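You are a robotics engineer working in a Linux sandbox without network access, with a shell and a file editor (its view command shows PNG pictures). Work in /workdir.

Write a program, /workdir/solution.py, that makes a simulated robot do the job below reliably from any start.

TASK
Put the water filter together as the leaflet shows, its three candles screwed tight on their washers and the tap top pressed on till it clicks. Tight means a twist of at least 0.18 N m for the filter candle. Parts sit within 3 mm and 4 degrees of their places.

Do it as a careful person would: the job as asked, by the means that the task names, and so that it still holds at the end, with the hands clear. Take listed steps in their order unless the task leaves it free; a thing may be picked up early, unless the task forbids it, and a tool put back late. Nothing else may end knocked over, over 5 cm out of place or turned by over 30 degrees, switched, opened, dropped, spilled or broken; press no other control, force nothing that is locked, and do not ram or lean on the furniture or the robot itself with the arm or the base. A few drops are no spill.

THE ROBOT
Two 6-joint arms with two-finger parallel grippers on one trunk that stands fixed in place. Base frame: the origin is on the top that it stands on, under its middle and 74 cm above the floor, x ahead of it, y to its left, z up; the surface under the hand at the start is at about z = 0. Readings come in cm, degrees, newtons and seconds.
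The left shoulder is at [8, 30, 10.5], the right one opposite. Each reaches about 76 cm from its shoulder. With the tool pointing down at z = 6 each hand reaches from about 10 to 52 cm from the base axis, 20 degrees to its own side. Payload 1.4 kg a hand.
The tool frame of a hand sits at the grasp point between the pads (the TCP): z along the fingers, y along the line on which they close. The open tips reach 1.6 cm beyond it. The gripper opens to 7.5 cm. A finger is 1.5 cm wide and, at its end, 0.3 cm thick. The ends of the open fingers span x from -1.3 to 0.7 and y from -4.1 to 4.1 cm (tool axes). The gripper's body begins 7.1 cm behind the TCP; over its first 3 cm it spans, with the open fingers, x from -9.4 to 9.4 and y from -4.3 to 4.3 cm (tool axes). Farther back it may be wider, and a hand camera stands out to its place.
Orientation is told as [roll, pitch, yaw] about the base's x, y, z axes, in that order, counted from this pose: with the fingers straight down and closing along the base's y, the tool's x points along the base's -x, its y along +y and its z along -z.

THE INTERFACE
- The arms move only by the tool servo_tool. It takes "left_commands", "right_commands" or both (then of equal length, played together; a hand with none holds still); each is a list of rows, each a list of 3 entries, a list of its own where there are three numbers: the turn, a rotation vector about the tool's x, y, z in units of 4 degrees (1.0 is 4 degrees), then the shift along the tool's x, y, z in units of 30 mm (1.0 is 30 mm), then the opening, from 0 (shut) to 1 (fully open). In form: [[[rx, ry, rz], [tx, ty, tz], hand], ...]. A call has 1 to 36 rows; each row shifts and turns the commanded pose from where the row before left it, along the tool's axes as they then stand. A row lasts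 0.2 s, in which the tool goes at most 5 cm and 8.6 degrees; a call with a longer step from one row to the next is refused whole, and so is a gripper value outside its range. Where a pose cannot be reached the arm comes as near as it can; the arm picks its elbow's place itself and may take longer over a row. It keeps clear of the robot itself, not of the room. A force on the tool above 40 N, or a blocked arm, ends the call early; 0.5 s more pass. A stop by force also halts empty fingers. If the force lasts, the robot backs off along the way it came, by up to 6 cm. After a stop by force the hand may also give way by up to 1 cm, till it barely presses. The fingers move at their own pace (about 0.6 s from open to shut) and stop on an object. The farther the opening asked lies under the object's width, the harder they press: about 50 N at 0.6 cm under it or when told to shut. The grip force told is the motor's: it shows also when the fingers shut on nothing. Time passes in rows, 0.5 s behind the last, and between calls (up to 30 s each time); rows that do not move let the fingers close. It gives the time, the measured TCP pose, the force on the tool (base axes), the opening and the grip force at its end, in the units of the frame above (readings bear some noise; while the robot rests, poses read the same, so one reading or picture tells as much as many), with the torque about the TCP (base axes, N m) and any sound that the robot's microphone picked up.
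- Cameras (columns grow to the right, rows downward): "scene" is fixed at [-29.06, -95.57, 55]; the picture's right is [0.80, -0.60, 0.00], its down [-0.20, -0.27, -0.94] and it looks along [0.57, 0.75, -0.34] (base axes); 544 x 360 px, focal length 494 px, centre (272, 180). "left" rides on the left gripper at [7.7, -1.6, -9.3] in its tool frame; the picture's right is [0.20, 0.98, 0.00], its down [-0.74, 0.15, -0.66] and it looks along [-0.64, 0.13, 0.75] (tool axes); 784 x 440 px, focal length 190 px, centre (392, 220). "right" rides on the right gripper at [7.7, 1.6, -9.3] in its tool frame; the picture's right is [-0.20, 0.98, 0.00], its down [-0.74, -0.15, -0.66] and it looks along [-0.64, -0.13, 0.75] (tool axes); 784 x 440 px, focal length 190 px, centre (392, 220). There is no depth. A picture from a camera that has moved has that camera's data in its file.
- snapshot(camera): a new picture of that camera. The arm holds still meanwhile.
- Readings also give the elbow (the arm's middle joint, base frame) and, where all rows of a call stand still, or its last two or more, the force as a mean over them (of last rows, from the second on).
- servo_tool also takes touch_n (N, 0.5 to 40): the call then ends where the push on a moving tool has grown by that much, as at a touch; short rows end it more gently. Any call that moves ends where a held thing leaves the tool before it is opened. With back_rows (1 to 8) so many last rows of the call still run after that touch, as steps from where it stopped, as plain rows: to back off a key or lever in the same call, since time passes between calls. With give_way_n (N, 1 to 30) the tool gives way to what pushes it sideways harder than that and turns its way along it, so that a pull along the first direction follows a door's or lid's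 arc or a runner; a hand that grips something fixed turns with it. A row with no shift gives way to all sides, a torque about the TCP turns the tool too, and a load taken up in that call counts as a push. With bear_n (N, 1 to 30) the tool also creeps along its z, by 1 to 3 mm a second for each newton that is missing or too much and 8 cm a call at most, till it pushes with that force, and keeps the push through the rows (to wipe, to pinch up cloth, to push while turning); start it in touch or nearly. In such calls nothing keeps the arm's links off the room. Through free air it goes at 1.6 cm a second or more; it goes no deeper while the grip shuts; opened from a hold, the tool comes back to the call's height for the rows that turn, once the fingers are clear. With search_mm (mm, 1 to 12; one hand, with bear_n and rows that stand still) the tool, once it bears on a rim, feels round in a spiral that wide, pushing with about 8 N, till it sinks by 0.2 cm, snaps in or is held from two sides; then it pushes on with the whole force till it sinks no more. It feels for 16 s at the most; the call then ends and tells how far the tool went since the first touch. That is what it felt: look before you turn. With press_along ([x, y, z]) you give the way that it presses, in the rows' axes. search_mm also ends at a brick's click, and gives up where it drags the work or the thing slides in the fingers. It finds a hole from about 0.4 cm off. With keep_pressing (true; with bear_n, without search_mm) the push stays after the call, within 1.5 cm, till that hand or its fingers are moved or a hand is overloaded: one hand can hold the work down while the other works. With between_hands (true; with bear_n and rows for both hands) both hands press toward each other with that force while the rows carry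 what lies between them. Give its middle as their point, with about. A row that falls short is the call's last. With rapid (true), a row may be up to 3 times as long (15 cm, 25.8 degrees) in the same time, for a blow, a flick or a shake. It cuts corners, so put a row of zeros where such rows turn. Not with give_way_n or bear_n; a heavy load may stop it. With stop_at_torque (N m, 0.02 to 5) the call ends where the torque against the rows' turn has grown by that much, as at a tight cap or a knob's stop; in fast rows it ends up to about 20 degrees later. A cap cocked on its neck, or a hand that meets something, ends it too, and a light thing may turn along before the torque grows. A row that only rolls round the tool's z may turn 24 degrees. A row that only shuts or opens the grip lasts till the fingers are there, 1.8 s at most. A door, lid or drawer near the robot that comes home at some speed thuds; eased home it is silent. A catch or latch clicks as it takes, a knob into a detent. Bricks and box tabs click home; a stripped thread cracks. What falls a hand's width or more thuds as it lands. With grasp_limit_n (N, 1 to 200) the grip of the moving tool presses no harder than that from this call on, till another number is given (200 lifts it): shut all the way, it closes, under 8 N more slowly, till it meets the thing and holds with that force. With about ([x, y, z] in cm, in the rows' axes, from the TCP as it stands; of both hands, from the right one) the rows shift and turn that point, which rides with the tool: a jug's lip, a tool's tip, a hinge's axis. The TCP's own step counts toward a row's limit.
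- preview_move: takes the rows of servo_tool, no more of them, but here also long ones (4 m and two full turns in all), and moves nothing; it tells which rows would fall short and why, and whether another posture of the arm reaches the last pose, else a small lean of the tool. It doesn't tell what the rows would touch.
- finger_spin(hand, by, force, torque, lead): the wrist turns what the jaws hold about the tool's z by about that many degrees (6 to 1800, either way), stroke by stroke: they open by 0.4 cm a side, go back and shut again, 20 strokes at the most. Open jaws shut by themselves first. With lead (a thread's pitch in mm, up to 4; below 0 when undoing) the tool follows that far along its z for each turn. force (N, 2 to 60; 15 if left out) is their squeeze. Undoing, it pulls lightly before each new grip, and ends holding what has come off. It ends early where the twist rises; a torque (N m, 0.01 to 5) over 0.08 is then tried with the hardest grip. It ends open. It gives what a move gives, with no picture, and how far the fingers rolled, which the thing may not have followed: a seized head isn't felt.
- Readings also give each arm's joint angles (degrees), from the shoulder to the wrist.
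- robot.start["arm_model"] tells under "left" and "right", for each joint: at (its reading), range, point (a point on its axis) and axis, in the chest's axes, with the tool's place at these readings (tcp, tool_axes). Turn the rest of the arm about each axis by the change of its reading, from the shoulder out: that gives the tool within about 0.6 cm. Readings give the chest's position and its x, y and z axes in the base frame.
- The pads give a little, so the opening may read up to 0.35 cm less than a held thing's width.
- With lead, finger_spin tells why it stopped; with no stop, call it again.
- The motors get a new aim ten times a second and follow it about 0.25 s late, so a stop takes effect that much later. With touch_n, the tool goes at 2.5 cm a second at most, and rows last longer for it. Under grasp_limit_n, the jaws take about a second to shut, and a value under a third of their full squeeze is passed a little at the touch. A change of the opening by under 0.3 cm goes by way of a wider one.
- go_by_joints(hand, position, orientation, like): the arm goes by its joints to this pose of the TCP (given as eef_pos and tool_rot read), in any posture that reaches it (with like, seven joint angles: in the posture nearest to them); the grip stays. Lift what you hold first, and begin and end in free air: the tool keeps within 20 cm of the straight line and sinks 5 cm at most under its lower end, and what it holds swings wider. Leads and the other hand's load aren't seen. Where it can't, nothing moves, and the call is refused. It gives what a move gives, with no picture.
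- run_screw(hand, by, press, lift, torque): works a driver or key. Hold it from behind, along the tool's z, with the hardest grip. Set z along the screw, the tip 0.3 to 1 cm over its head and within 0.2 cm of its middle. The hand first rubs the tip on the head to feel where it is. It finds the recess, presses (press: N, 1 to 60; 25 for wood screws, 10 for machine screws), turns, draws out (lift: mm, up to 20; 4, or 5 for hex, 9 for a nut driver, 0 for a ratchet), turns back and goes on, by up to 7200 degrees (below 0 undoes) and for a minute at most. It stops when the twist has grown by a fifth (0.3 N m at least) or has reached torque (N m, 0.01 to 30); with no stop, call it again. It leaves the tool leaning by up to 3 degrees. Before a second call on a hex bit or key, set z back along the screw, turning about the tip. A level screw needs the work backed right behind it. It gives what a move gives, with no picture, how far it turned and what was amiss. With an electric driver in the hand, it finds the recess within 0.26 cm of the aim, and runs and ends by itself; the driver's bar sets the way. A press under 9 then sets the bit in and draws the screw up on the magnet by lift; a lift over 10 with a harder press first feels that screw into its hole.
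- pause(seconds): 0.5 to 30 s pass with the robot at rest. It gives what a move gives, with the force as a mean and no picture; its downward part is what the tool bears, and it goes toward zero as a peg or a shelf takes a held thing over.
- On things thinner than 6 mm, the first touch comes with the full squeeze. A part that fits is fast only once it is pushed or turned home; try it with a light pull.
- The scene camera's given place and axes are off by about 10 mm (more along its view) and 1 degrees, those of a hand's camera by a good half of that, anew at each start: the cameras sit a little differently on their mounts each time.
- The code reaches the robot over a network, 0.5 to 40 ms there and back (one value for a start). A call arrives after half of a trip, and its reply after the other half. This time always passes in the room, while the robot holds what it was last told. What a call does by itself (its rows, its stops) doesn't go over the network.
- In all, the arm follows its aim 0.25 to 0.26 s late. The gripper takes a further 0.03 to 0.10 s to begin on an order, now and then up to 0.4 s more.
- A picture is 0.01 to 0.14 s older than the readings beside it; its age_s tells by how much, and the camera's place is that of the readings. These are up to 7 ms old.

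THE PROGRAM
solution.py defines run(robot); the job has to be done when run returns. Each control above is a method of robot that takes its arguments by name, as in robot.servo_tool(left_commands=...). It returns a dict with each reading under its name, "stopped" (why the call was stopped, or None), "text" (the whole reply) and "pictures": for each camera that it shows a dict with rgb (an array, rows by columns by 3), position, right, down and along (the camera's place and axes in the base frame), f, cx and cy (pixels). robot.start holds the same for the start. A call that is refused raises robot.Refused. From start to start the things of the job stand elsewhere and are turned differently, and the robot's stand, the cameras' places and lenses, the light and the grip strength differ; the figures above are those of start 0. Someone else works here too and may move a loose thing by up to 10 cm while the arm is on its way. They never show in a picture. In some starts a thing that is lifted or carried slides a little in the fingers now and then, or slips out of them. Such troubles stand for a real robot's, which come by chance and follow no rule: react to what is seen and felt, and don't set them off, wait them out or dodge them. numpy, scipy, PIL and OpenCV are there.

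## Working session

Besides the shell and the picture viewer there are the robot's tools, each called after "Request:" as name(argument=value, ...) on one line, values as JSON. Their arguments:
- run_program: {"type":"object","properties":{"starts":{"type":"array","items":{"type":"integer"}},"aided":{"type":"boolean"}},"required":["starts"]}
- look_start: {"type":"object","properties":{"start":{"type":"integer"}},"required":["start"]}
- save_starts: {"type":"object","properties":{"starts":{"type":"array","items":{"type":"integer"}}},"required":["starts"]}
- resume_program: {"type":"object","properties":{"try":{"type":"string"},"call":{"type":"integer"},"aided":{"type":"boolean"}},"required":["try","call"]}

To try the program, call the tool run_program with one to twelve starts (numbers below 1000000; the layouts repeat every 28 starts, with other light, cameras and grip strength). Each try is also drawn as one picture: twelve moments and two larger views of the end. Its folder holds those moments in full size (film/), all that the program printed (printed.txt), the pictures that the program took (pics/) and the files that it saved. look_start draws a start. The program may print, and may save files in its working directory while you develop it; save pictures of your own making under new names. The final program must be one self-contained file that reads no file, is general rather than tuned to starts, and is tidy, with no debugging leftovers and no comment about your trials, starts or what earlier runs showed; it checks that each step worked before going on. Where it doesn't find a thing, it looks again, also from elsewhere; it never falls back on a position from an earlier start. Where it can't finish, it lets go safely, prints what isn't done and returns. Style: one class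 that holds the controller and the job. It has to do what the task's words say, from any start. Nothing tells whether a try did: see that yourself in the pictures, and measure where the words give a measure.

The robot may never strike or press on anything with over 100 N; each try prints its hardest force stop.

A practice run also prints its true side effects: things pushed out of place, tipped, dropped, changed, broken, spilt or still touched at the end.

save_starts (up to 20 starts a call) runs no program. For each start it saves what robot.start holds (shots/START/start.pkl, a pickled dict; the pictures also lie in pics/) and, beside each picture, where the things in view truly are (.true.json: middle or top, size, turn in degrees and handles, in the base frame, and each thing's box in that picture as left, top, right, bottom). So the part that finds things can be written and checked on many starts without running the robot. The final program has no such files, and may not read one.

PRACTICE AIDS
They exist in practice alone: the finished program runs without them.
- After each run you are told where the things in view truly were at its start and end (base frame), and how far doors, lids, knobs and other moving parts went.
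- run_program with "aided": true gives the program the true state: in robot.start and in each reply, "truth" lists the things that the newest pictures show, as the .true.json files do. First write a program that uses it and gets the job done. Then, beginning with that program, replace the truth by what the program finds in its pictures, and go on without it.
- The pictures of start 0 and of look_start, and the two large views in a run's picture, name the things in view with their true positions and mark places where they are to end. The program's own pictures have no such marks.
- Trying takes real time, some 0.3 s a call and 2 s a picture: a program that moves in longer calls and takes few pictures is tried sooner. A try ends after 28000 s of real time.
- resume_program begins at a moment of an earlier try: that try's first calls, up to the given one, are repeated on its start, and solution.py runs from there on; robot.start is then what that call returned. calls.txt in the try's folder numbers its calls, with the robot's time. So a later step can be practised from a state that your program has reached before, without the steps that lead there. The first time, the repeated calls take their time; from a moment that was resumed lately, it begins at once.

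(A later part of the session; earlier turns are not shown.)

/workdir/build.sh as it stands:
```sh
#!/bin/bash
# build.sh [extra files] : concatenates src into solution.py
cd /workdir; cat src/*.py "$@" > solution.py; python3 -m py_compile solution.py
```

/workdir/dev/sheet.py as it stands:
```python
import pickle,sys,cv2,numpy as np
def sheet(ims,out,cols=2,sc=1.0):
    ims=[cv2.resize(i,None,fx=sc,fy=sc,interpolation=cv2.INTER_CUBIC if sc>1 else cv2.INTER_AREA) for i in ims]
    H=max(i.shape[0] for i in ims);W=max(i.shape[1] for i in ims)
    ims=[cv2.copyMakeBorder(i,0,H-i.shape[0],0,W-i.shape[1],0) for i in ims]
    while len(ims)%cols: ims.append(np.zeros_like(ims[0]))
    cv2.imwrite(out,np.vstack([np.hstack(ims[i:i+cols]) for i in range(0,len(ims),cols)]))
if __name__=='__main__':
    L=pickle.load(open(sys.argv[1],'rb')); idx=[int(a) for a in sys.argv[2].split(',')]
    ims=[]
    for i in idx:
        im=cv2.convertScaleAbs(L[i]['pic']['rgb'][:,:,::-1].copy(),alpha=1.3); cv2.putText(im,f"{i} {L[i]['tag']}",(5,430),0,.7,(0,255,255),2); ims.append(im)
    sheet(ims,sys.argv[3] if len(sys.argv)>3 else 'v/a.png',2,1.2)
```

```bash
cd /workdir && cat src/g_* src/h_*
```

```text
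    # ------------------------------------------------------------ choosing grips

    def ease(self, hand, part, hold, tools, rises):
        """How freely the hand can hold the part with each tool pose, raised by these heights (below 0: not at all)."""
        ease = np.full(len(tools), 2.0)
        for up in rises:
            i = np.flatnonzero(ease > 0)
            q = self.joints_for(hand, shift(0, 0, up) @ tools[i])
            i, q = i[joint_margin(q) > 1], q[joint_margin(q) > 1]
            before, ease = ease[i], np.full(len(ease), -1.0)
            if len(i):
                ease[i] = np.minimum(before, self.clearance(hand, q, hold.width + hold.play, ignore=[part], fine=1.4))
        away = (heading(tools[:, :2, 1]) - heading(tools[:, :2, 3] - shoulder(hand)[:2, 3]) + 90) % 360 - 180
        comfort = 1 - (abs(away) / 150) ** 1.5 - abs(lean(tools) - 14) / 100
        return np.where(ease > 0, ease * (0.6 + 0.4 * comfort) * (1 - abs(tools[:, 2, 1])), -1)

    def grip_eases(self, hand, part, T, rises, leaning=False):
        """The ease for each stance, tilt and yaw of the grip, with the part at T.

        Only a part that has fallen over is held with the fingers leaning back.
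        """
        hold = HOLDS[part.kind]
        ways = stances(hold, leaning)
        way, tilts, yaws = grid(np.arange(len(ways)), TILTS, YAWS).T
        tools = squared(T) @ turn(2, yaws) @ grip_pose(hold, tilts, *ways[way.astype(int)].T)
        tried = ((tilts >= 0) | lies(self.pose(part))) & (tools[:, 2, 2] < -0.2) & (abs(tools[:, 2, 1]) < 0.35)
        eases = np.full(len(tools), -1.0)
        eases[tried] = self.ease(hand, part, hold, tools[tried], rises)
        return eases.reshape(-1, len(TILTS), len(YAWS))

    def pick_eases(self, hand, part):
        T = self.pose(part)
        return self.grip_eases(hand, part, T, self.rises(part, part.parent), not part.parent and stands(T))

    def rises(self, part, on):
        """The least and the greatest height at which a part is held over the part it goes on (None: the table)."""
        return [0, 4] if on is None else [0.3, 10.5 if part.kind == "tank" else SEATS[part.kind].entry + 2]

    def best_grip(self, hand, part, picks, places, turned=None):
        """The easiest way to take a part and to set it down, given the ease of each."""
        both = np.minimum(picks[..., None], places[:, :, None]) + 0.2 * (picks[..., None] + places[:, :, None])
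        if turned is not None:
            both[:, :, abs((YAWS - YAWS[:, None] - turned + 60) % 120 - 60) > 5] = -9
        way, tilt, pick, _ = np.unravel_index(both.argmax(), both.shape)
        hold, ease = HOLDS[part.kind], min(both.max() / 1.4, picks[way, tilt, pick] + 0.2)
        side, roll = stances(hold, True)[way]
        grip, square = (turn(2, YAWS[pick]) @ grip_pose(hold, TILTS[tilt], side, r) for r in (roll, 0))
        return Record(hand=hand, part=part, ease=ease, hold=hold, grip=grip, square=square)

    def side_plan(self, part):
        """The easiest grip across the middle of a part that lies, or that stands on its head and is to lie."""
        T, hold = self.pose(part), SIDE_HOLDS[part.kind]
        tilts, yaws, skews = (grid(TILTS, heading(T[:2, 2]) + np.array([0, 180]), np.linspace(-1, 1, 9) * hold.skew)
                              if lies(T) else grid(TILTS, YAWS, [0])).T
        tools, square = (shift(*middle(part.kind, T)[:2], 0) @ turn(2, yaws + skew) @ grip_pose(hold, tilts)
                         for skew in (skews, 0))
        worth = 1 - abs(tilts - 10) / 150 - abs(skews) / 80 if lies(T) else np.minimum(abs(tilts) / 32, 1) ** 2
        eases = np.array([self.ease(hand, part, hold, tools, self.rises(part, None)) * worth for hand in SIDES])
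        hand, best = np.unravel_index(eases.argmax(), eases.shape)
        return Record(hand=list(SIDES)[hand], part=part, ease=eases.max(), hold=hold, spot=None,
                      grip=inv(squared(T)) @ tools[best], square=inv(squared(T)) @ square[best])

    def lying_seat(self, hand, part):
        """A place and a direction to lay the held part in, from which it can be taken to its seat.

        Where the hand cannot tilt far enough, the part is let go at a slant, from which it tips over.
        """
        kind, (x, _, z), best = part.kind, part.pose[:3, 2], (0.2, None)
        level, seat = np.degrees(np.arctan(-z / x)), self.next_seat(kind)
        flat, slanted = (on_table(kind, tool_pose(YAWS[::2], tilt) @ part.pose) for tilt in (level, np.clip(level, -34, 30)))
        places = self.supposing(part, flat[0], lambda: {h: self.seat_eases(h, part, seat) for h in SIDES})

        def onward():
            return max(0.25, *(self.best_grip(h, part, self.pick_eases(h, part), places[h]).ease for h in SIDES))
        for spot in shift(*self.free_spots(part)[:40].T, 0):
            eases = self.ease(hand, part, self.arms[hand].hold, spot @ slanted @ inv(part.pose), self.rises(part, None))
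            for i in np.flatnonzero(eases > best[0]):
                worth = min(eases[i], self.supposing(part, spot @ flat[i], onward))
                if worth > best[0]:
                    best = worth, Record(on=None, pose=spot @ slanted[i], rest=spot @ flat[i])
            if best[0] > 1:
                break
        return best[1]

    def seat_eases(self, hand, part, seat):
        """Like grip_eases at the seat, where a canted part makes up for a hand that is tilted too little."""
        upright = self.grip_eases(hand, part, self.seat_pose(seat), self.rises(part, seat.on))
        eases = upright.copy()
        for steps in range(1, SEATS[part.kind].cant // 4 + 1):
            eases[:, :-steps] = np.maximum(eases[:, :-steps], upright[:, steps:] * cant_worth(part.kind, 4 * steps))
        return eases

    def direct_plan(self, part, seat):
        turned = heading(self.seat_pose(seat)[:2, 0]) - heading(self.pose(part)[:2, 0]) if part.kind == "deck" else None
        plans = [self.best_grip(hand, part, self.pick_eases(hand, part), self.seat_eases(hand, part, seat), turned)
                 for hand in SIDES]
        return max(plans, key=lambda plan: plan.ease + 0.3 * (plan.hand == "left" and plan.ease > 0.9))

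    def free_spots(self, part):
        """Places on the table with room round them for the part, the best first."""
        room = distance_transform_edt((self.clutter == 0) & (TABLE[..., 1] < self.wall) & (TABLE[..., 0] > 14))
        for other in self.parts:
            for x, y, _, radius, *_ in solids(other.kind, other.pose) if other is not part and not other.parent else []:
                room = np.minimum(room, norm(TABLE - (x, y), axis=-1) - radius)
        room = room[::3, ::3] - max(SOLIDS[part.kind][0, 3], bounding_ball(part.kind)[0][2])
        spots, room = TABLE[::3, ::3][room > 2.5], room[room > 2.5]
        way = norm(spots - self.pose(part)[:2, 3], axis=1) + 2 * abs(norm(spots - [6, 30], axis=1) - 40)
        return spots[np.argsort(way / 10 - np.minimum(room, 6))]

    def supposing(self, part, T, question):
        """The answer to the question if the part rested on the table at this pose."""
        before, (part.parent, part.pose) = (part.parent, part.pose), (None, T)
        answer = question()
        part.parent, part.pose = before
        return answer

    def relay_plan(self, part, worth):
        """A way to stand the part at another spot, for which the function tells how much that is worth."""
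        picks, best = {hand: self.pick_eases(hand, part) for hand in SIDES}, Record(ease=-9)
        hands = [hand for hand in SIDES if picks[hand].max() > 0]
        for spot in self.free_spots(part)[:60] if hands else []:
            plan = max((self.best_grip(hand, part, picks[hand], self.grip_eases(
                hand, part, shift(*spot, 0), self.rises(part, None))) for hand in hands), key=lambda plan: plan.ease)
            if plan.ease > best.ease + 0.05:
                plan.ease, plan.spot = min(plan.ease, self.supposing(part, shift(*spot, 0), worth)), spot
                best = max(best, plan, key=lambda plan: plan.ease)
            if best.ease > 1.2:
                break
        return best

    def easing_move(self, part, seat):
        """The best move that makes a part easier to fit: of the part itself, or of another that is in the way."""
        def access():
            return max(self.pick_eases(hand, part).max() for hand in SIDES)
        moves, now = [self.relay_plan(part, lambda: self.direct_plan(part, seat).ease)], access()
        if not stands(self.pose(part)) and moves[0].ease < 0.7:
            moves.append(self.side_plan(part))
        for other in self.parts if now < 0.8 else []:
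            if (other is not part and not other.parent and other.kind != "base"
                    and self.supposing(other, shift(-99, 0, 0), access) > now + 0.4):
                moves.append(self.relay_plan(other, access))
        return max(moves, key=lambda move: move.ease)

    def turn_seat(self, hand, part, seat):
        """Turns and cants the seat the way that suits the hand that holds the part; gives the ease of that."""
        yaws, cants = grid(np.arange(0, 360, 120 if part.kind == "deck" and seat.on else 5),
                           np.arange(0, SEATS[part.kind].cant + 1 if seat.on else 1, 4)).T
        toward = turn(2, heading(part.pose[1, :2]) - 90) @ shift(0, 0, SEATS[part.kind].entry)
        raised = shift(0, 0, SOLIDS[part.kind][:, 3].max() * np.sin(cants * DEG))
        poses = shift(*seat.place) @ turn(2, yaws) @ toward @ raised @ turn(1, -cants) @ inv(toward)
        tools = self.pose(seat.on) @ poses @ inv(part.pose)
        ease = self.ease(hand, part, self.arms[hand].hold, tools, self.rises(part, seat.on))
        best = (ease * cant_worth(part.kind, cants)).argmax()
        seat.pose, seat.rest = poses[best], shift(*seat.place) @ turn(2, yaws[best])
        return ease.max()

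    # ------------------------------------------------------------ taking and placing

    def confirm(self, hand, *parts):
        """Looks, and insists that these parts are where they are thought to be."""
        parts = [self.whole(part) for part in parts if part]
        before = [self.pose(part) for part in parts]
        for part in parts:
            part.missed = 0
        self.look(hand)
        for part, T in zip(parts, before):
            if part.missed or norm((self.pose(part) - T)[:3, 3]) > 2:
                raise Setback("the %s is not where it was" % part.kind)

    def come_near(self, hand, goal, *parts):
        """Goes to the goal (a function of the estimate), with a look at the parts on the way."""
        stops = [shift(0, 0, up) @ goal() @ shift(0, 0, -back) for up, back in ((6, 5), (3, 7), (0, 9), (9, 0), (0, 5))]
        free = self.clearance(hand, self.joints_for(hand, np.array(stops)), load=self.load(hand)) > 1.5
        if free.any() and norm((self.pose(hand) - goal())[:3, 3]) > 12:
            self.go(hand, stops[free.argmax()])
            self.confirm(hand, *parts)
        self.go(hand, goal())
        self.confirm(hand, *parts)

    def pick(self, plan):
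        """Takes a part and lifts it."""
        hand, part, arm, hold = plan.hand, plan.part, self.arms[plan.hand], plan.hold
        lift = self.rises(part, part.parent)[-1]

        def tool(up):
            return shift(0, 0, up) @ squared(self.pose(part)) @ plan.grip
        self.park(OTHER[hand])
        arm.hold, arm.gap = hold, hold.width + hold.play
        above = min(SOLIDS[part.kind][:, 5].max() - hold.low + 2, lift) if stands(self.pose(part)) else lift
        self.come_near(hand, lambda: tool(above), part)
        self.settle(hand, tool(0.2))
        self.confirm(hand, part)
        for _ in range(3):
            if norm((self.pose(hand) - tool(0))[:3, 3]) > 0.13:
                self.settle(hand, tool(0))
        self.insist_on_arrival(hand, tool(0), 0.4)
        if hold.low < 0.5:
            self.slide(hand, tool(-0.6), 0.3)
        self.set_gap(hand, 0)
        self.note("shut", hand, part)
        if not self.grips(hand):
            part.missed, part.upset = 1, True
            raise Setback("the fingers missed the %s" % part.kind)
        self.attach(part, hand)
        arm.held, part.pose = part, inv(plan.square) @ plan.grip @ part.pose
        self.centre_in_fingers(part)
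        part.gripped = part.pose
        self.settle(hand, shift(0, 0, lift) @ self.pose(hand), within=3)
        self.confirm(hand, part)

    def centre_in_fingers(self, part):
        """Closing fingers draw a part to their middle, and shake it a little."""
        pinch = inv(part.pose) @ PINCH
        self.loosen(part, adjoint(pinch) @ spread([0.05, 0.3, 0.05], [2, 1.2, 2]) @ adjoint(pinch).T)
        point, across = np.r_[unit(pinch[:2, 3]) * HOLDS[part.kind].radius, pinch[2, 3]], part.pose[1, :3]
        row, off = np.r_[across, np.cross(point, across)], apply(part.pose, point)[1]
        self.learn(self.relative(part, part.parent)[1], np.outer(row, row) / 0.05 ** 2, -row * off / 0.05 ** 2)

    def seat_pose(self, seat, up=0.0):
        return self.pose(seat.on) @ shift(0, 0, up) @ seat.pose

    def off_seat(self, part, seat):
        """The small motion that leads from the seat to the part."""
        return as_motion(inv(self.seat_pose(seat)) @ self.pose(part))

    def hover(self, hand, part, seat):
        """Brings the held part over its seat."""
        top = self.rises(part, seat.on)[-1]
        self.come_near(hand, lambda: self.seat_pose(seat, top) @ inv(part.pose), seat.on and part, seat.on)

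    def line_up(self, hand, part, seat, up):
        """Holds the part that high over its seat, and in line with it."""
        self.settle(hand, self.seat_pose(seat, up) @ inv(part.pose))
        self.confirm(hand, part, seat.on)
        for _ in range(3):
            self.note("hover", hand, part, seat)
            if norm(self.off_seat(part, seat)[:2]) < 0.11:
                break
            self.settle(hand, self.seat_pose(seat, up) @ inv(part.pose))

    def lower(self, hand, part, seat, up, wiggle=0.0):
        """Aims the part at that height over its seat, circling if asked; gives the height that it reaches."""
        poses = self.line(hand, self.seat_pose(seat, up) @ inv(part.pose), 0.3)
        if wiggle:
            share = np.linspace(0, 1, 21)
            radius, angle = wiggle * np.minimum(1, np.minimum(2 * share, 8 - 8 * share)), 5 * np.pi * share
            poses += list(shift(radius * np.cos(angle), radius * np.sin(angle), 0) @ poses[-1])
        stopped = self.play(hand, poses)
        self.note("lower", hand, part, seat, up, wiggle)
        if stopped:
            raise Setback("the %s hand was stopped (%s)" % (hand, stopped))
        return self.off_seat(part, seat)[2]

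    def insert(self, hand, part, seat):
        """Leads the part down into its seat; where it stays on the rim, it is eased in or lifted and led in anew."""
        entry = SEATS[part.kind].entry
        for _ in range(4):
            self.line_up(hand, part, seat, entry + 0.55)
            for up in np.linspace(entry, -0.35, 2 + int(entry + 0.2))[1:]:
                if not any(self.lower(hand, part, seat, up, wiggle) < max(up + 0.35, 0.2) for wiggle in (0, 0.3, 0.5)):
                    break
            if self.off_seat(part, seat)[2] < max(0.2, entry / 4):
                return
            self.look(hand)
        raise Setback("the %s does not go in" % part.kind)

    def press_till_click(self, hand, part, seat):
        for up in (-0.7, -1.1, -1.6, -2.2):
            if "snap" in self.heard:
                return
            self.lower(hand, part, seat, up)
        if "snap" not in self.heard:
            raise Setback("the %s does not click" % part.kind)

    def release(self, hand, part, seat):
        """Takes the push off a part and lets go of it."""
        arm = self.arms[hand]
        self.slide(hand, self.pose(hand))
        self.set_gap(hand, arm.hold.width + arm.hold.play)
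        arm.held, seat.pose = None, seat.rest
        self.put(part, seat.on, seat.pose, spread(0.25, [3, 3, 1]) if seat.on else on_level(part.kind, seat.pose, 0.3, 2))
        if seat.on:
            self.loosen_stack(0.05)

    def draw_back(self, hand):
        self.settle(hand, self.clear_of(hand, self.pose(hand), 3.5), within=2.2)

    def loosen_stack(self, by):
        """Allows for the filter having been nudged along the table."""
        self.loosen(self.all_of("base")[0], spread([by, by, 0], [0, 0, 9 * by]))

    def sits_right(self, hand, part, seat):
        """Tells, if need be from several sides, whether a part that was let go sits as it should."""
        self.draw_back(hand)
        for count in range(4):
            fit = (self.inspect(hand, part) if count else self.look(hand)).fits[part.at]
            off = self.off_seat(part, seat)
            self.note("seated", hand, part, seat)
            right = (norm(off[:2]) < (0.2 if part.kind in LOOSE_FITS else 0.35) and off[2] < 0.2
                     and norm(off[3:5]) < 1.2 * DEG + 0.1 / SOLIDS[part.kind][0, 3])
            if right and fit and fit.good:
                break
        if part.missed and part.kind != "tank":
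            self.lose(part)
            return False
        if right:
            matrix = inv(spread([0.06, 0.06, 0.02], [0.2, 0.2, 90]))
            self.learn(self.relative(part, seat.on)[1], matrix, -matrix @ off)
        return right

    def lose(self, part):
        """Takes it that the part has fallen on the table."""
        below = shift(*self.pose(part)[:2, 3], 0)
        self.put(part, None, below, on_level(part.kind, below, 0.3, 2))
        part.missed, part.upset = 2, True

    def set_down(self, hand, part, spot=None):
        """Puts the held part on the table: at this spot, or at the first free one that the hand gets at."""
        if self.arms[hand].hold is HOLDS[part.kind]:
            seats = (make_seat(None, (*at, 0)) for at in (self.free_spots(part) if spot is None else [spot]))
            seat = next((seat for seat in seats if self.turn_seat(hand, part, seat) > 0.4), None)
        else:
            seat = self.lying_seat(hand, part)
        if not seat:
            raise Setback("there is no room to set the %s down" % part.kind)
        self.hover(hand, part, seat)
        self.lower(hand, part, seat, -0.3)
        self.release(hand, part, seat)
        part.upset = lies(part.pose)
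        self.draw_back(hand)
        self.confirm(hand, part)
```

```bash
cd /workdir && cat src/i_* src/j_*; cat dev/harness.py dev/x6.py dev/plans.py dev/s.sh
```

```text
    # ------------------------------------------------------------ screwing

    def best_stroke(self, hand, candle):
        """The grip and the two yaws between which the hand can turn a candle farthest."""
        ease, strokes = self.grip_eases(hand, candle, self.pose(candle), [0])[0], []
        for count in range(3, 14):
            spans = np.array([np.roll(ease, -k, 1) for k in range(count)])
            worth = np.minimum(spans.min(0) - 1.1, 0) * 100 + 10 * count + 10 * spans.mean(0)
            tilt, first = np.unravel_index(worth.argmax(), worth.shape)
            strokes.append(Record(worth=worth.max(), hand=hand, grip=grip_pose(HOLDS["candle"], TILTS[tilt]),
                                  end=YAWS[first], start=YAWS[first] + 10 * (count - 1)))
        return max(strokes, key=lambda stroke: stroke.worth)

    def last_yaw(self, stroke, candle):
        """The yaw at which a stroke must end at the latest, for the sake of the joints."""
        yaws = np.arange(stroke.start, stroke.end - 9, -1.0)
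        q = self.joints_for(stroke.hand, shift(*self.pose(candle)[:3, 3]) @ turn(2, yaws) @ stroke.grip)
        yaws = yaws[np.cumprod(joint_margin(q + self.arms[stroke.hand].trim) > 1) > 0]
        if len(yaws) < 15:
            raise Setback("the %s hand cannot turn the candle" % stroke.hand)
        return yaws[-1]

    def swing(self, stroke, candle, start, end, sink=0.0, **options):
        """Swings the hand round the candle's axis; gives the yaw reached and the twist against the hand."""
        hand, yaws = stroke.hand, np.linspace(start, end, int(abs(end - start) / 7.5) + 2)[1:]
        tools = shift(*self.pose(candle)[:3, 3] - [0, 0, sink]) @ turn(2, yaws) @ stroke.grip
        stopped = self.play(hand, link_frames(hand, self.joints_for(hand, tools) + self.arms[hand].trim)[6], **options)
        if stopped and "torque" not in stopped:
            raise Setback("the %s hand was stopped (%s)" % (hand, stopped))
        reached = end + (heading(self.pose(hand)[:2, 1]) - 90 - end + 180) % 360 - 180 if stopped else end
        self.note("swing", hand, candle, reached)
        return reached, np.inf if stopped else self.reply[hand + "_torque"][2]

    def tighten(self, stroke, candle, yaw, last):
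        """Turns on in small steps, while the twist holds up; tells whether it has become tight."""
        twists = []
        while yaw - 3 >= last and len(twists) < 8:
            yaw, twist = self.swing(stroke, candle, yaw, yaw - 3, 0.1)
            twists.append(twist)
            if len(twists) >= 4 and np.mean(twists[-3:]) > 0.32 or len(twists) >= 3 and np.mean(twists[-3:]) < 0.08:
                break
        return yaw, len(twists) >= 4 and np.mean(twists[-4:]) > 0.22

    def screw(self, candle):
        """Turns a candle, stroke by stroke, until it is tight."""
        stroke = max((self.best_stroke(hand, candle) for hand in SIDES), key=lambda s: s.worth + 20 * (s.hand == "left"))
        hand, gap, turned = stroke.hand, HOLDS["candle"].width + 1.3, 0

        def tool():
            return shift(*self.pose(candle)[:3, 3]) @ turn(2, stroke.start) @ stroke.grip
        self.park(OTHER[hand])
        self.arms[hand].gap = gap
        self.come_near(hand, lambda: self.clear_of(hand, tool(), 3), candle)
        while not candle.tight:
            if turned > 2400:
                raise Setback("the candle does not get tight", gravity=4)
            yaw, last, left = stroke.start, self.last_yaw(stroke, candle), candle.pose[2, 3] - THREAD_END
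            end = max(stroke.end, last)
            self.settle(hand, tool())
            self.set_gap(hand, 0)
            while yaw > end and not candle.tight:
                goal = max(yaw - 30, end) if left < 0.14 else end
                yaw, twist = self.swing(stroke, candle, yaw, goal, 0.1, stop_at_torque=0.25)
                if twist > 0.16:
                    yaw, candle.tight = self.tighten(stroke, candle, yaw, last)
            self.set_gap(hand, gap)
            turned += stroke.start - yaw
            candle.pose = shift(0, 0, -min(PITCH * (stroke.start - yaw) / 360, max(left, 0))) @ candle.pose
            self.loosen(candle, spread([0.01, 0.01, 0.04], 0.1))
            self.loosen_stack(0.4 if candle.tight else 0.05)
            if candle.tight:
                self.draw_back(hand)
            else:
                self.swing(stroke, candle, yaw, stroke.start)
            self.confirm(hand, candle, candle.parent)
            self.note("stroke", turned, candle.pose[:3, 3])

    def screw_down(self, candle):
        """Screws a candle tight, and sees that it has come down on its washer."""
        self.search("base")
        if not candle.tight:
            self.screw(candle)
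        for _ in range(2):
            self.inspect(self.busy_hand(), candle.parent)
        if candle.pose[2, 3] > THREAD_END + 0.2:
            candle.tight = False
            raise Setback("the candle binds above its washer")

    # ------------------------------------------------------------ the steps of the leaflet

    def centred(self, kind, on):
        """The middle of a part's seat; a part with much play makes up for how far those below it are off."""
        off, below = np.zeros(3), on
        while kind in LOOSE_FITS and below.parent:
            off, below = off + self.pose(below.parent)[:3, :2] @ below.pose[:2, 3], below.parent
        return -off @ self.pose(on)[:3, :3] * min(0.6, 0.1 / (norm(off) + 1e-9))

    def next_seat(self, kind):
        """The seat for a part of this kind; of the three studs, the farthest free one."""
        on, taken = self.all_of(SEATS[kind].on)[0], [part.seat.place[:2] for part in self.all_of(kind) if part.seat]
        places = [TAP] if kind in ("seal", "tap top") else STUDS if COUNTS[kind] == 3 else [self.centred(kind, on)]
        places = [at for at in places if all(norm(np.subtract(at[:2], other)) > 1 for other in taken)]
        at = max(places, key=lambda at: norm((apply(self.pose(on), at) - shoulder("left")[:3, 3])[:2]))
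        return make_seat(on, (*at[:2], SEATS[kind].height))

    def holder(self):
        return next((hand for hand, arm in self.arms.items() if arm.held), None)

    def fetch(self, kind, seat):
        """Takes up a part of this kind with a grip that suits its seat, if need be by way of another spot."""
        for _ in range(4):
            loose = [part for part in self.all_of(kind) if not part.seat and (part.parent or not part.missed)]
            for part in loose:
                if part.upset and kind in FALLEN_MARKS and not part.parent:
                    self.study(part)
            plan = max((self.direct_plan(part, seat) for part in [p for p in loose if p.parent] or loose),
                       key=lambda plan: plan.ease)
            relay = self.easing_move(plan.part, seat) if plan.ease < 0.7 else plan
            if relay.ease < plan.ease + 0.2:
                break
            self.note("plan", relay)
            self.pick(relay)
            self.set_down(relay.hand, relay.part, relay.spot)
        self.note("plan", plan)
        if plan.ease < 0.15:
            self.inspect(self.nearer_hand(plan.part), plan.part)
            raise Setback("no hand can take the %s to its place" % kind)
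        self.pick(plan)

    def place(self, kind):
        """Takes a part of this kind to its seat and lets go of it there."""
        self.search("base")
        seat = self.next_seat(kind)
        if not self.holder():
            self.search(kind)
            self.fetch(kind, seat)
        hand = self.holder()
        part = self.arms[hand].held
        if self.turn_seat(hand, part, seat) < 0.1:
            self.set_down(hand, part)
            raise Setback("the %s needs another grip" % kind)
        self.park(OTHER[hand])
        self.hover(hand, part, seat)
        self.heard = ""
        self.insert(hand, part, seat)
        if kind == "tap top":
            self.press_till_click(hand, part, seat)
        self.release(hand, part, seat)
        return hand, part, seat

    def fit(self, kind):
        """Places a part of this kind until it sits right, and screws it down if it is a candle."""
        for _ in range(4):
            for arm in self.arms.values():
                arm.refused, arm.stumbles = np.zeros((0, 6)), []
            hand, part, seat = self.persist(kind, self.place, kind)
            if self.persist(kind, self.sits_right, hand, part, seat) or "snap" in self.heard and part.parent:
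                part.seat = seat
                return self.persist(kind, self.screw_down, part) if kind == "candle" else None
            self.note("setback", Setback("does not sit right"))
        raise Setback("the %s does not sit right" % kind)

    def recover(self, kind, afresh):
        """After a setback: gets the hands free, and finds again what has moved or fallen."""
        for hand, arm in self.arms.items():
            if arm.held and not self.grips(hand):
                self.lose(arm.held)
                arm.held = None
            elif arm.held and arm.held.missed:
                self.put(arm.held, hand, arm.held.gripped, self.mishap(arm.held))
            if not arm.held and not arm.gap:
                self.set_gap(hand, self.reply[hand + "_finger_gap"] + 1.5)
            if not self.is_parked(hand):
                self.slide(hand, self.clear_of(hand, self.pose(hand), 4))
                self.look(hand)
            if arm.held and (afresh or arm.held.kind != kind):
                self.set_down(hand, arm.held)

    def shun_stumbles(self):
        """A posture in which things have gone wrong twice is shunned."""
        for hand, arm in self.arms.items():
            if any(abs(arm.q - q).max() < 3 for q in arm.stumbles) and not self.is_parked(hand):
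                arm.refused = np.vstack([arm.refused, arm.q])
            arm.stumbles.append(arm.q)

    def persist(self, kind, step, *arguments):
        """Does a step, and after a setback tries it anew."""
        troubles = []
        while sum(trouble.gravity for trouble in troubles) < 10:
            try:
                if troubles:
                    self.recover(kind, len(troubles) % 3 == 0)
                return step(*arguments)
            except Setback as setback:
                self.note("setback", setback)
                troubles.append(setback)
                self.shun_stumbles()
        raise troubles[-1]

    def park_both(self):
        for hand in SIDES:
            self.park(hand)

    def withdraw(self):
        """Sets down what is still held and folds both arms away."""
        try:
            if self.holder():
                self.persist(None, self.recover, None, True)
            self.persist(None, self.park_both)
        except Setback as setback:
            print("The arms are not folded away: %s." % setback)
            for hand, arm in self.arms.items():
                if arm.held:
                    self.slide(hand, shift(0, 0, -self.pose(arm.held)[2, 3]) @ self.pose(hand), touch_n=6)
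                    self.set_gap(hand, FULL_GAP)

    def assemble(self):
        steps = list(STEPS)
        try:
            self.survey()
            while steps:
                self.note("step", steps[0])
                self.fit(steps[0])
                steps.pop(0)
            print("The water filter is put together.")
        except Setback as setback:
            print("Not fitted: %s (%s)." % (", ".join(steps), setback))
        self.withdraw()


def run(robot):
    FilterAssembly(robot).assemble()


# ---- development harness
import pickle, os, time, traceback, copy
class Recorder:
    def __init__(s, robot, n=0):
        s.r = robot; s.start = robot.start; s.Refused = robot.Refused; s.n = n; s.log = []; s.last={}; s.hands=None
        s.log.append(('start', None, s.strip(robot.start)))
    def watch(s, r):
        if 'left_eef_pos' in r: s.hands=(r['left_eef_pos'],r['right_eef_pos'])
        for t in r.get('truth',[]):
            if t['name'] in NAMES and t['tilt']>20 and (t['name'],round(t['centre'][0]),round(t['centre'][1])) not in s.last:
                s.last[t['name'],round(t['centre'][0]),round(t['centre'][1])]=1;say(s.n,'TIPPED',t)
            if t['name'] in NAMES and COUNTS[NAMES[t['name']]]==1:
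                old=s.last.get(t['name']);s.last[t['name']]=t
                if old and old['foot_top_z'][0]<.1 and t['foot_top_z'][0]<.1 and norm(np.subtract(old['centre'],t['centre']))>1: say(s.n,'MOVED',t['name'],old['centre'],t['centre'],old['yaw'],t['yaw'],t['tilt'],s.hands)
    def strip(s, r):
        r = dict(r); r['pictures'] = {k: {a: b for a, b in p.items() if a != 'rgb'} for k, p in r.get('pictures', {}).items()}
        return r
    def __getattr__(s, name):
        def call(**kw):
            s.n += 1; r = getattr(s.r, name)(**kw); s.log.append((name, kw, s.strip(r)))
            if 'leant' in r['text']: say(s.n,'LEANT',[l for l in r['text'].split(chr(10)) if 'leant' in l])
            if r.get('heard') or r['stopped']: say(s.n,name,'HEARD',r.get('heard'),'STOPPED',r['stopped'])
            s.watch(r)
            return r
        return call
def state(job): return {**{k: v for k, v in vars(job).items() if k not in ('robot', 'room')},'sightings':[Record(hand=s.hand,q=s.q,round=s.round) for s in job.sightings]}
NAMES={'water filter base':'base','tap seal':'seal','tap top':'tap top','candle deck':'deck','sealing washer':'washer','upper tank':'tank','filter lid':'lid','strainer cup':'strainer','filler cap':'cap','filter candle':'candle'}
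def true_pose(t):
    k=NAMES[t['name']];c=np.array(t['centre'],float);c[2]=t['foot_top_z'][0]
    if k=='base': return shift(*c)@turn(2,t['yaw']+90)@shift(1.79,0,0)
    if k=='deck': return shift(*c)@turn(2,t['yaw']+90)@shift(-.8,0,0)
    return shift(*c)
np.set_printoptions(linewidth=200,suppress=True,precision=2)
def truth_of(job,part):
    ts=[t for t in job.robot.log[-1][2].get('truth',[]) if NAMES.get(t['name'])==part.kind]
    return min(ts,key=lambda t:norm(true_pose(t)[:3,3]-job.pose(part)[:3,3]),default=None)
def fs(f): return 'none' if f is None else f'n{f.count} sh{f.share:.2f} col{f.colours:.2f} sur{f.surprise:.0f}{f" m{f.marks}:{f.marks_share:.2f}" if f.marks>3 else ""} {"ok" if f.good else "BAD"}'
def draw(job,view,sc=2):
    im=cv2.resize(cv2.convertScaleAbs(view.rgb[:,:,::-1]*(1-.3*(view.free[...,None]==0)),alpha=1.3),None,fx=sc,fy=sc,interpolation=cv2.INTER_CUBIC)
    C=job.pose(job.arms[view.hand].camera)
    for p in job.parts:
        e=expected_edges(view,C,p.kind,job.pose(p),job.scene(p))
        if e is None: continue
        u=project(view,apply(inv(C)@job.pose(p),e.points));off,ok=edge_offsets(view,u,e,2)
        for a,o,g in zip(u,off,ok): cv2.circle(im,tuple(int(b) for b in ((a+.5)*sc-.5).round()),1,(0,255,0) if g and abs(o)<.8 else (0,255,255) if g else (0,0,255),-1)
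    return im
import collections
RECENT=collections.deque(maxlen=3)
def say(*a):
    open('notes.txt','a').write(' '.join(str(x) for x in a)+'\n')
def sounds(job):
    return job.reply.get('heard','')
class Dev(FilterAssembly):
    pictures=True
    def note(s,what,*a):
        n=s.robot.n
        if what=='look':
            hand,view=a
            say(n,'look',hand,'; '.join(p.kind+' '+fs(f) for p in s.parts for f in [view.fits.get(p.at)] if f and (not f.good or p.parent==hand or norm(s.pose(p)[:3,3]-s.pose(hand)[:3,3])<14)))
            if s.pictures: cv2.imwrite(f'o{n:04d}.jpg',draw(s,view))
        elif what=='swing':
            hand,part,yaw=a;t=truth_of(s,part);b=truth_of(s,part.parent)
            say(n,'swing',round(yaw),s.reply[hand+'_torque'][2],s.reply[hand+'_contact_force'],t and (t['yaw'],t['foot_top_z'][0],t['tilt']),b and (b['yaw'],b['tilt']))
        elif what=='shut':
            hand,part=a;say(n,'shut',s.reply[hand+'_finger_gap'],s.reply[hand+'_grip_force'],s.reply[hand+'_contact_force'],'tip',round(apply(s.pose(hand),finger_pieces(2)[0])[:,2].min()-s.pose(part)[2,3],2),[(t['centre'],t['tilt']) for t in [truth_of(s,part)] if t])
        elif what in('hover','lower','seated'):
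            hand,part,seat=a[:3];e=s.off_seat(part,seat);t,b=truth_of(s,part),seat.on and truth_of(s,seat.on)
            M,J=s.relative(part,seat.on);sg=np.sqrt(np.diag(J@s.covariance@J.T))
            tr=None
            if t and b:
                U=min([true_pose(b)@turn(2,a) for a in (0,120,240)],key=lambda U:norm(U[:2,0]-s.pose(seat.on)[:2,0])) if seat.on.kind in PERIODS else shift(*true_pose(b)[:3,3])@turn(2,heading(s.pose(seat.on)[:2,0]))
                tr=(inv(U@seat.pose)@true_pose(t))[:3,3]
            say(n,what,part.kind,'est',e[:3],(e[3:]/DEG).round(1),'sig',sg[:3],'true',tr,t and t['tilt'],b and b['tilt'],'F',s.reply[hand+'_contact_force'],*[round(x,2) for x in a[3:]])
        elif what=='study':
            p,v,fits,m=a;t=truth_of(s,p);b=m.argmin();names=['up','down']+[str(y) for y in range(0,360,15)];W=rests(p.kind)[:,:3,2];o=np.where(W@W[b]<.7,m,99).argmin()
            C=s.pose(s.arms[v.hand].camera);w=C[:3,3]-middle(p.kind,s.pose(p))
            say(n,'STUDY',p.kind,names[b],round(m[b],2),'next',names[o],round(m[o],2),'dist',round(norm(w)),'along',round(unit(w)@W[b],2),t and (t['tilt'],t['yaw']))
            v.sightings=None;pickle.dump((v,C,s.pose(p),p.kind,getattr(p,'laid',None)),open(f'st_{n:04d}.pkl','wb'))
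        elif what=='mount':
            if a[1] is None or a[1].share<.9: say(n,'MOUNT',a[0],a[1] and (round(a[1].share,2),round(a[1].misfit,2)),a[2])
        elif what=='mishap':
            p,f,o=a;say(n,'MISHAP',p.kind,getattr(p.parent,'kind',p.parent),fs(f),'->',fs(o),o.motion[:3],(o.motion[3:]/DEG).round(1))
        elif what=='settle':
            d=norm((s.pose(a[0])-a[1])[:3,3])
            if d>.6: say(n,'MISS',round(d,2),s.reply[a[0]+'_contact_force'])
        elif what=='plan':
            p=a[0];say(n,'plan',p.part.kind,s.pose(p.part)[:3,3].round(1),p.hand,round(p.ease,2),'side' if p.hold is not HOLDS[p.part.kind] else '','tilt',round(lean(p.grip)),'yaw',round(heading(p.grip[:2,1])-90),getattr(p,'spot',''))
        elif what=='step':
            s.steps=getattr(s,'steps',-1)+1;s.checkpoint(str(s.steps));say(n,'STEP',a[0],'t',s.reply['time_s'],'cpu',round(time.process_time()))
        elif what=='setback':
            say(n,'SETBACK',a[0],[f.name for f in traceback.extract_tb(a[0].__traceback__)][1:]);s.checkpoint(f's{n}')
            for m,blob in RECENT: open(f'lk_{m:04d}.pkl','wb').write(blob)
        elif what!='try': say(n,what,*a)
    def look(s,hand,picture=None):
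        picture=picture or s.robot.snapshot(camera=hand)["pictures"][hand]
        st=state(s);RECENT.append((s.robot.n,pickle.dumps((st,hand,picture,s.robot.log[-1][2].get('truth')))))
        return super().look(hand,picture)
    def checkpoint(s,name,**more):
        pickle.dump((state(s),s.robot.n,more),open(f'ck_{name}.pkl','wb'));say('checkpoint',name,'call',s.robot.n)
def resume(robot,run,name):
    st,n,more=pickle.load(open(f'/workdir/runs/{run}/ck_{name}.pkl','rb'))
    job=Dev.__new__(Dev);vars(job).update(st);job.room=None;job.robot=Recorder(robot,n);return job,Record(**more)
def guarded(f):
    def run(robot):
        box=[]
        try: f(robot,box)
        except Exception: traceback.print_exc(limit=-3)
        if box: pickle.dump(box[0].robot.log,open('log.pkl','wb'));box[0].checkpoint('end')
    return run
@guarded
def run(robot,box):
    job=Dev(Recorder(robot));box.append(job)
    job.assemble()
from lib import *
from multiprocessing import Pool
def one(f):
    job=load_job(f);job.table=(job.clutter==0).astype('f4');out=[];t=time.time()
    if len(job.parts)<14: return f,['incomplete']
    job.wall=min(job.wall,job.pose(job.all_of('base')[0])[1,3]+48)
    for h in SIDES: job.arms[h].q=PARKED[h];job.arms[h].refused=np.zeros((0,6));job.sought=[]
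    for kind in STEPS:
        seat=job.next_seat(kind)
        plan=max((job.direct_plan(p,seat) for p in job.all_of(kind) if not p.seat),key=lambda p:p.ease)
        part=plan.part
        if plan.ease<1.0:
            picks=[job.pick_eases(h,part).max() for h in SIDES];mv=job.easing_move(part,seat) if plan.ease<.7 else None
            places=[job.seat_eases(h,part,seat).max() for h in SIDES]
            out.append(f'{kind} {job.pose(part)[:2,3].round(0)} {plan.hand[0]} {plan.ease:.1f} pick {np.round(picks,1)} place {np.round(places,1)}'+(f" MOVE {mv.part.kind} {mv.hand[0]} {mv.spot} {mv.ease:.1f}" if mv and mv.ease>-9 else ""))
        job.put(part,seat.on,seat.pose,spread(.05,.2));part.seat=seat
    return f,out+[f'{time.time()-t:.0f}s']
if __name__=='__main__':
    fs={int(f.split('start')[1].split('/')[0])%28:f for f in sorted(glob.glob('runs/0[2-9][0-9]*/ck_0.pkl')) if f>'runs/021' and '023_start43' not in f}
    for f,o in Pool(2).imap(one,[fs[k] for k in sorted(fs) if len(sys.argv)<2 or str(k) in sys.argv[1:]]): print(int(f.split('start')[1].split('/')[0])%28,f[5:-9],' | '.join(o))
#!/bin/bash
# summary of setbacks for a batch
cd /workdir; for d in runs/$1_*; do echo "== $d $(tail -1 $d/printed.txt | cut -c1-100)"; grep -E "${2:-SETBACK|MOVED|LEANT|STOPPED [^N]}" $d/notes.txt | grep -v "STOPPED.*torque" | sed "s/'//g" | cut -c1-200; done
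```

```bash
cd /workdir && ./build.sh && cd dev && cat lib.py | head -40 && cd .. && time timeout 560 python3 dev/plans.py 6 8 9 15 20 7 10 11 12 13 16
```

```text
import glob,pickle,sys,time,json,os
exec(compile(''.join(open(f).read() for f in sorted(glob.glob('/workdir/src/*.py'))),'/workdir/solution.py','exec'))
from sheet import sheet
np.set_printoptions(linewidth=200,suppress=True,precision=2)
NAMES={'water filter base':'base','tap seal':'seal','tap top':'tap top','candle deck':'deck','sealing washer':'washer','upper tank':'tank','filter lid':'lid','strainer cup':'strainer','filler cap':'cap','filter candle':'candle'}
def true_pose(t):
    k=NAMES[t['name']];c=np.array(t['centre'],float);c[2]=t['foot_top_z'][0]
    if k=='base': return shift(*c)@turn(2,t['yaw']+90)@shift(1.79,0,0)
    if k=='deck': return shift(*c)@turn(2,t['yaw']+90)@shift(-.8,0,0)
    return shift(*c)
def draw(job,view,sc=2):
    im=cv2.resize(cv2.convertScaleAbs(view.rgb[:,:,::-1]*(1-.3*(view.free[...,None]==0)),alpha=1.3),None,fx=sc,fy=sc,interpolation=cv2.INTER_CUBIC)
    C=job.pose(job.arms[view.hand].camera)
    for p in job.parts:
        e=expected_edges(view,C,p.kind,job.pose(p),job.scene(p))
        if e is None: continue
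        u=project(view,apply(inv(C)@job.pose(p),e.points));off,ok=edge_offsets(view,u,e,2)
        for a,o,g in zip(u,off,ok): cv2.circle(im,tuple(int(b) for b in ((a+.5)*sc-.5).round()),1,(0,255,0) if g and abs(o)<.8 else (0,255,255) if g else (0,0,255),-1)
    return im
def fs(f): return 'none' if f is None else f'n{f.count} sh{f.share:.2f} col{f.colours:.2f} sur{f.surprise:.0f}{f" m{f.marks}:{f.marks_share:.2f}" if f.marks>3 else ""} {"ok" if f.good else "BAD"}'
def load_log(run):
    L=pickle.load(open(f'runs/{run}/log.pkl','rb'))
    for c in ('left','right','scene'):
        files=sorted(glob.glob(f'runs/{run}/pics/*_{c}.png'),key=lambda f:int(os.path.basename(f).split('_')[0]))
        ps=[r['pictures'][c] for name,kw,r in L if c in r['pictures']]
        for p,f in zip(ps[::-1],files[::-1]): p['rgb']=cv2.imread(f)[:,:,::-1].copy()
    return L
class Replay:
    def __init__(s,L): s.L=L;s.n=0;s.start=L[0][2];s.Refused=RuntimeError
    def __getattr__(s,name):
        def call(**kw):
            s.n+=1;assert s.L[s.n][0]==name,(s.n,name,s.L[s.n][0]);return s.L[s.n][2]
        return call
def rescan(L,note=None,each=None,stop=None):
    """runs the estimator over a log's pictures, whatever moves were made"""
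    job=FilterAssembly(Record(start=L[0][2]))
    if note: job.note=note
    for h in SIDES:
        v=job.scan(h,L[0][2]['pictures'][h])
        if each: each(job,v,0)
6 034_start90 5s
7 023_start35 tap top [55. 11.] l 0.4 pick [ 0.2 -1. ] place [1.8 1.7] MOVE tank l [56. 27.] 1.3 | 10s
8 024_start8 cap [ 49. -27.] r 0.9 pick [-1.  2.] place [1.7 1.6] | 5s
9 024_start9 5s
10 024_start10 seal [54. -1.] r 1.0 pick [0.2 0.8] place [1.8 1.8] | 6s
11 024_start11 washer [ 16. -25.] l 0.9 pick [0.8 0.6] place [1.8 1.8] | 5s
12 024_start12 washer [17. 25.] l 0.5 pick [0.9 0.5] place [1.8 1.6] MOVE washer l [32.  0.] 1.1 | lid [ 31. -26.] l 0.9 pick [1.8 2. ] place [1.7 1.6] | cap [ 49. -24.] r -0.2 pick [-1.  2.] place [1.6 1.5] MOVE cap r [ 35. -21.] 1.0 | 19s
13 024_start13 5s
15 024_start15 strainer [ 49. -12.] l 0.9 pick [0.8 2. ] place [1.7 1.6] | cap [ 49. -24.] r 1.0 pick [-1.  2.] place [1.7 1.6] | 5s
16 025_start16 washer [16. 35.] l 0.2 pick [ 0.4 -1. ] place [ 1.8 -1. ] MOVE washer l [38. 54.] 0.6 | 6s
20 029_start76 4s
real	0m39.594s
user	1m14.697s
sys	0m0.328s
```

```bash
cd /workdir && ./build.sh dev/harness.py dev/x6.py && cp -r src /tmp/src_bak4
```

```text
(no output)
```

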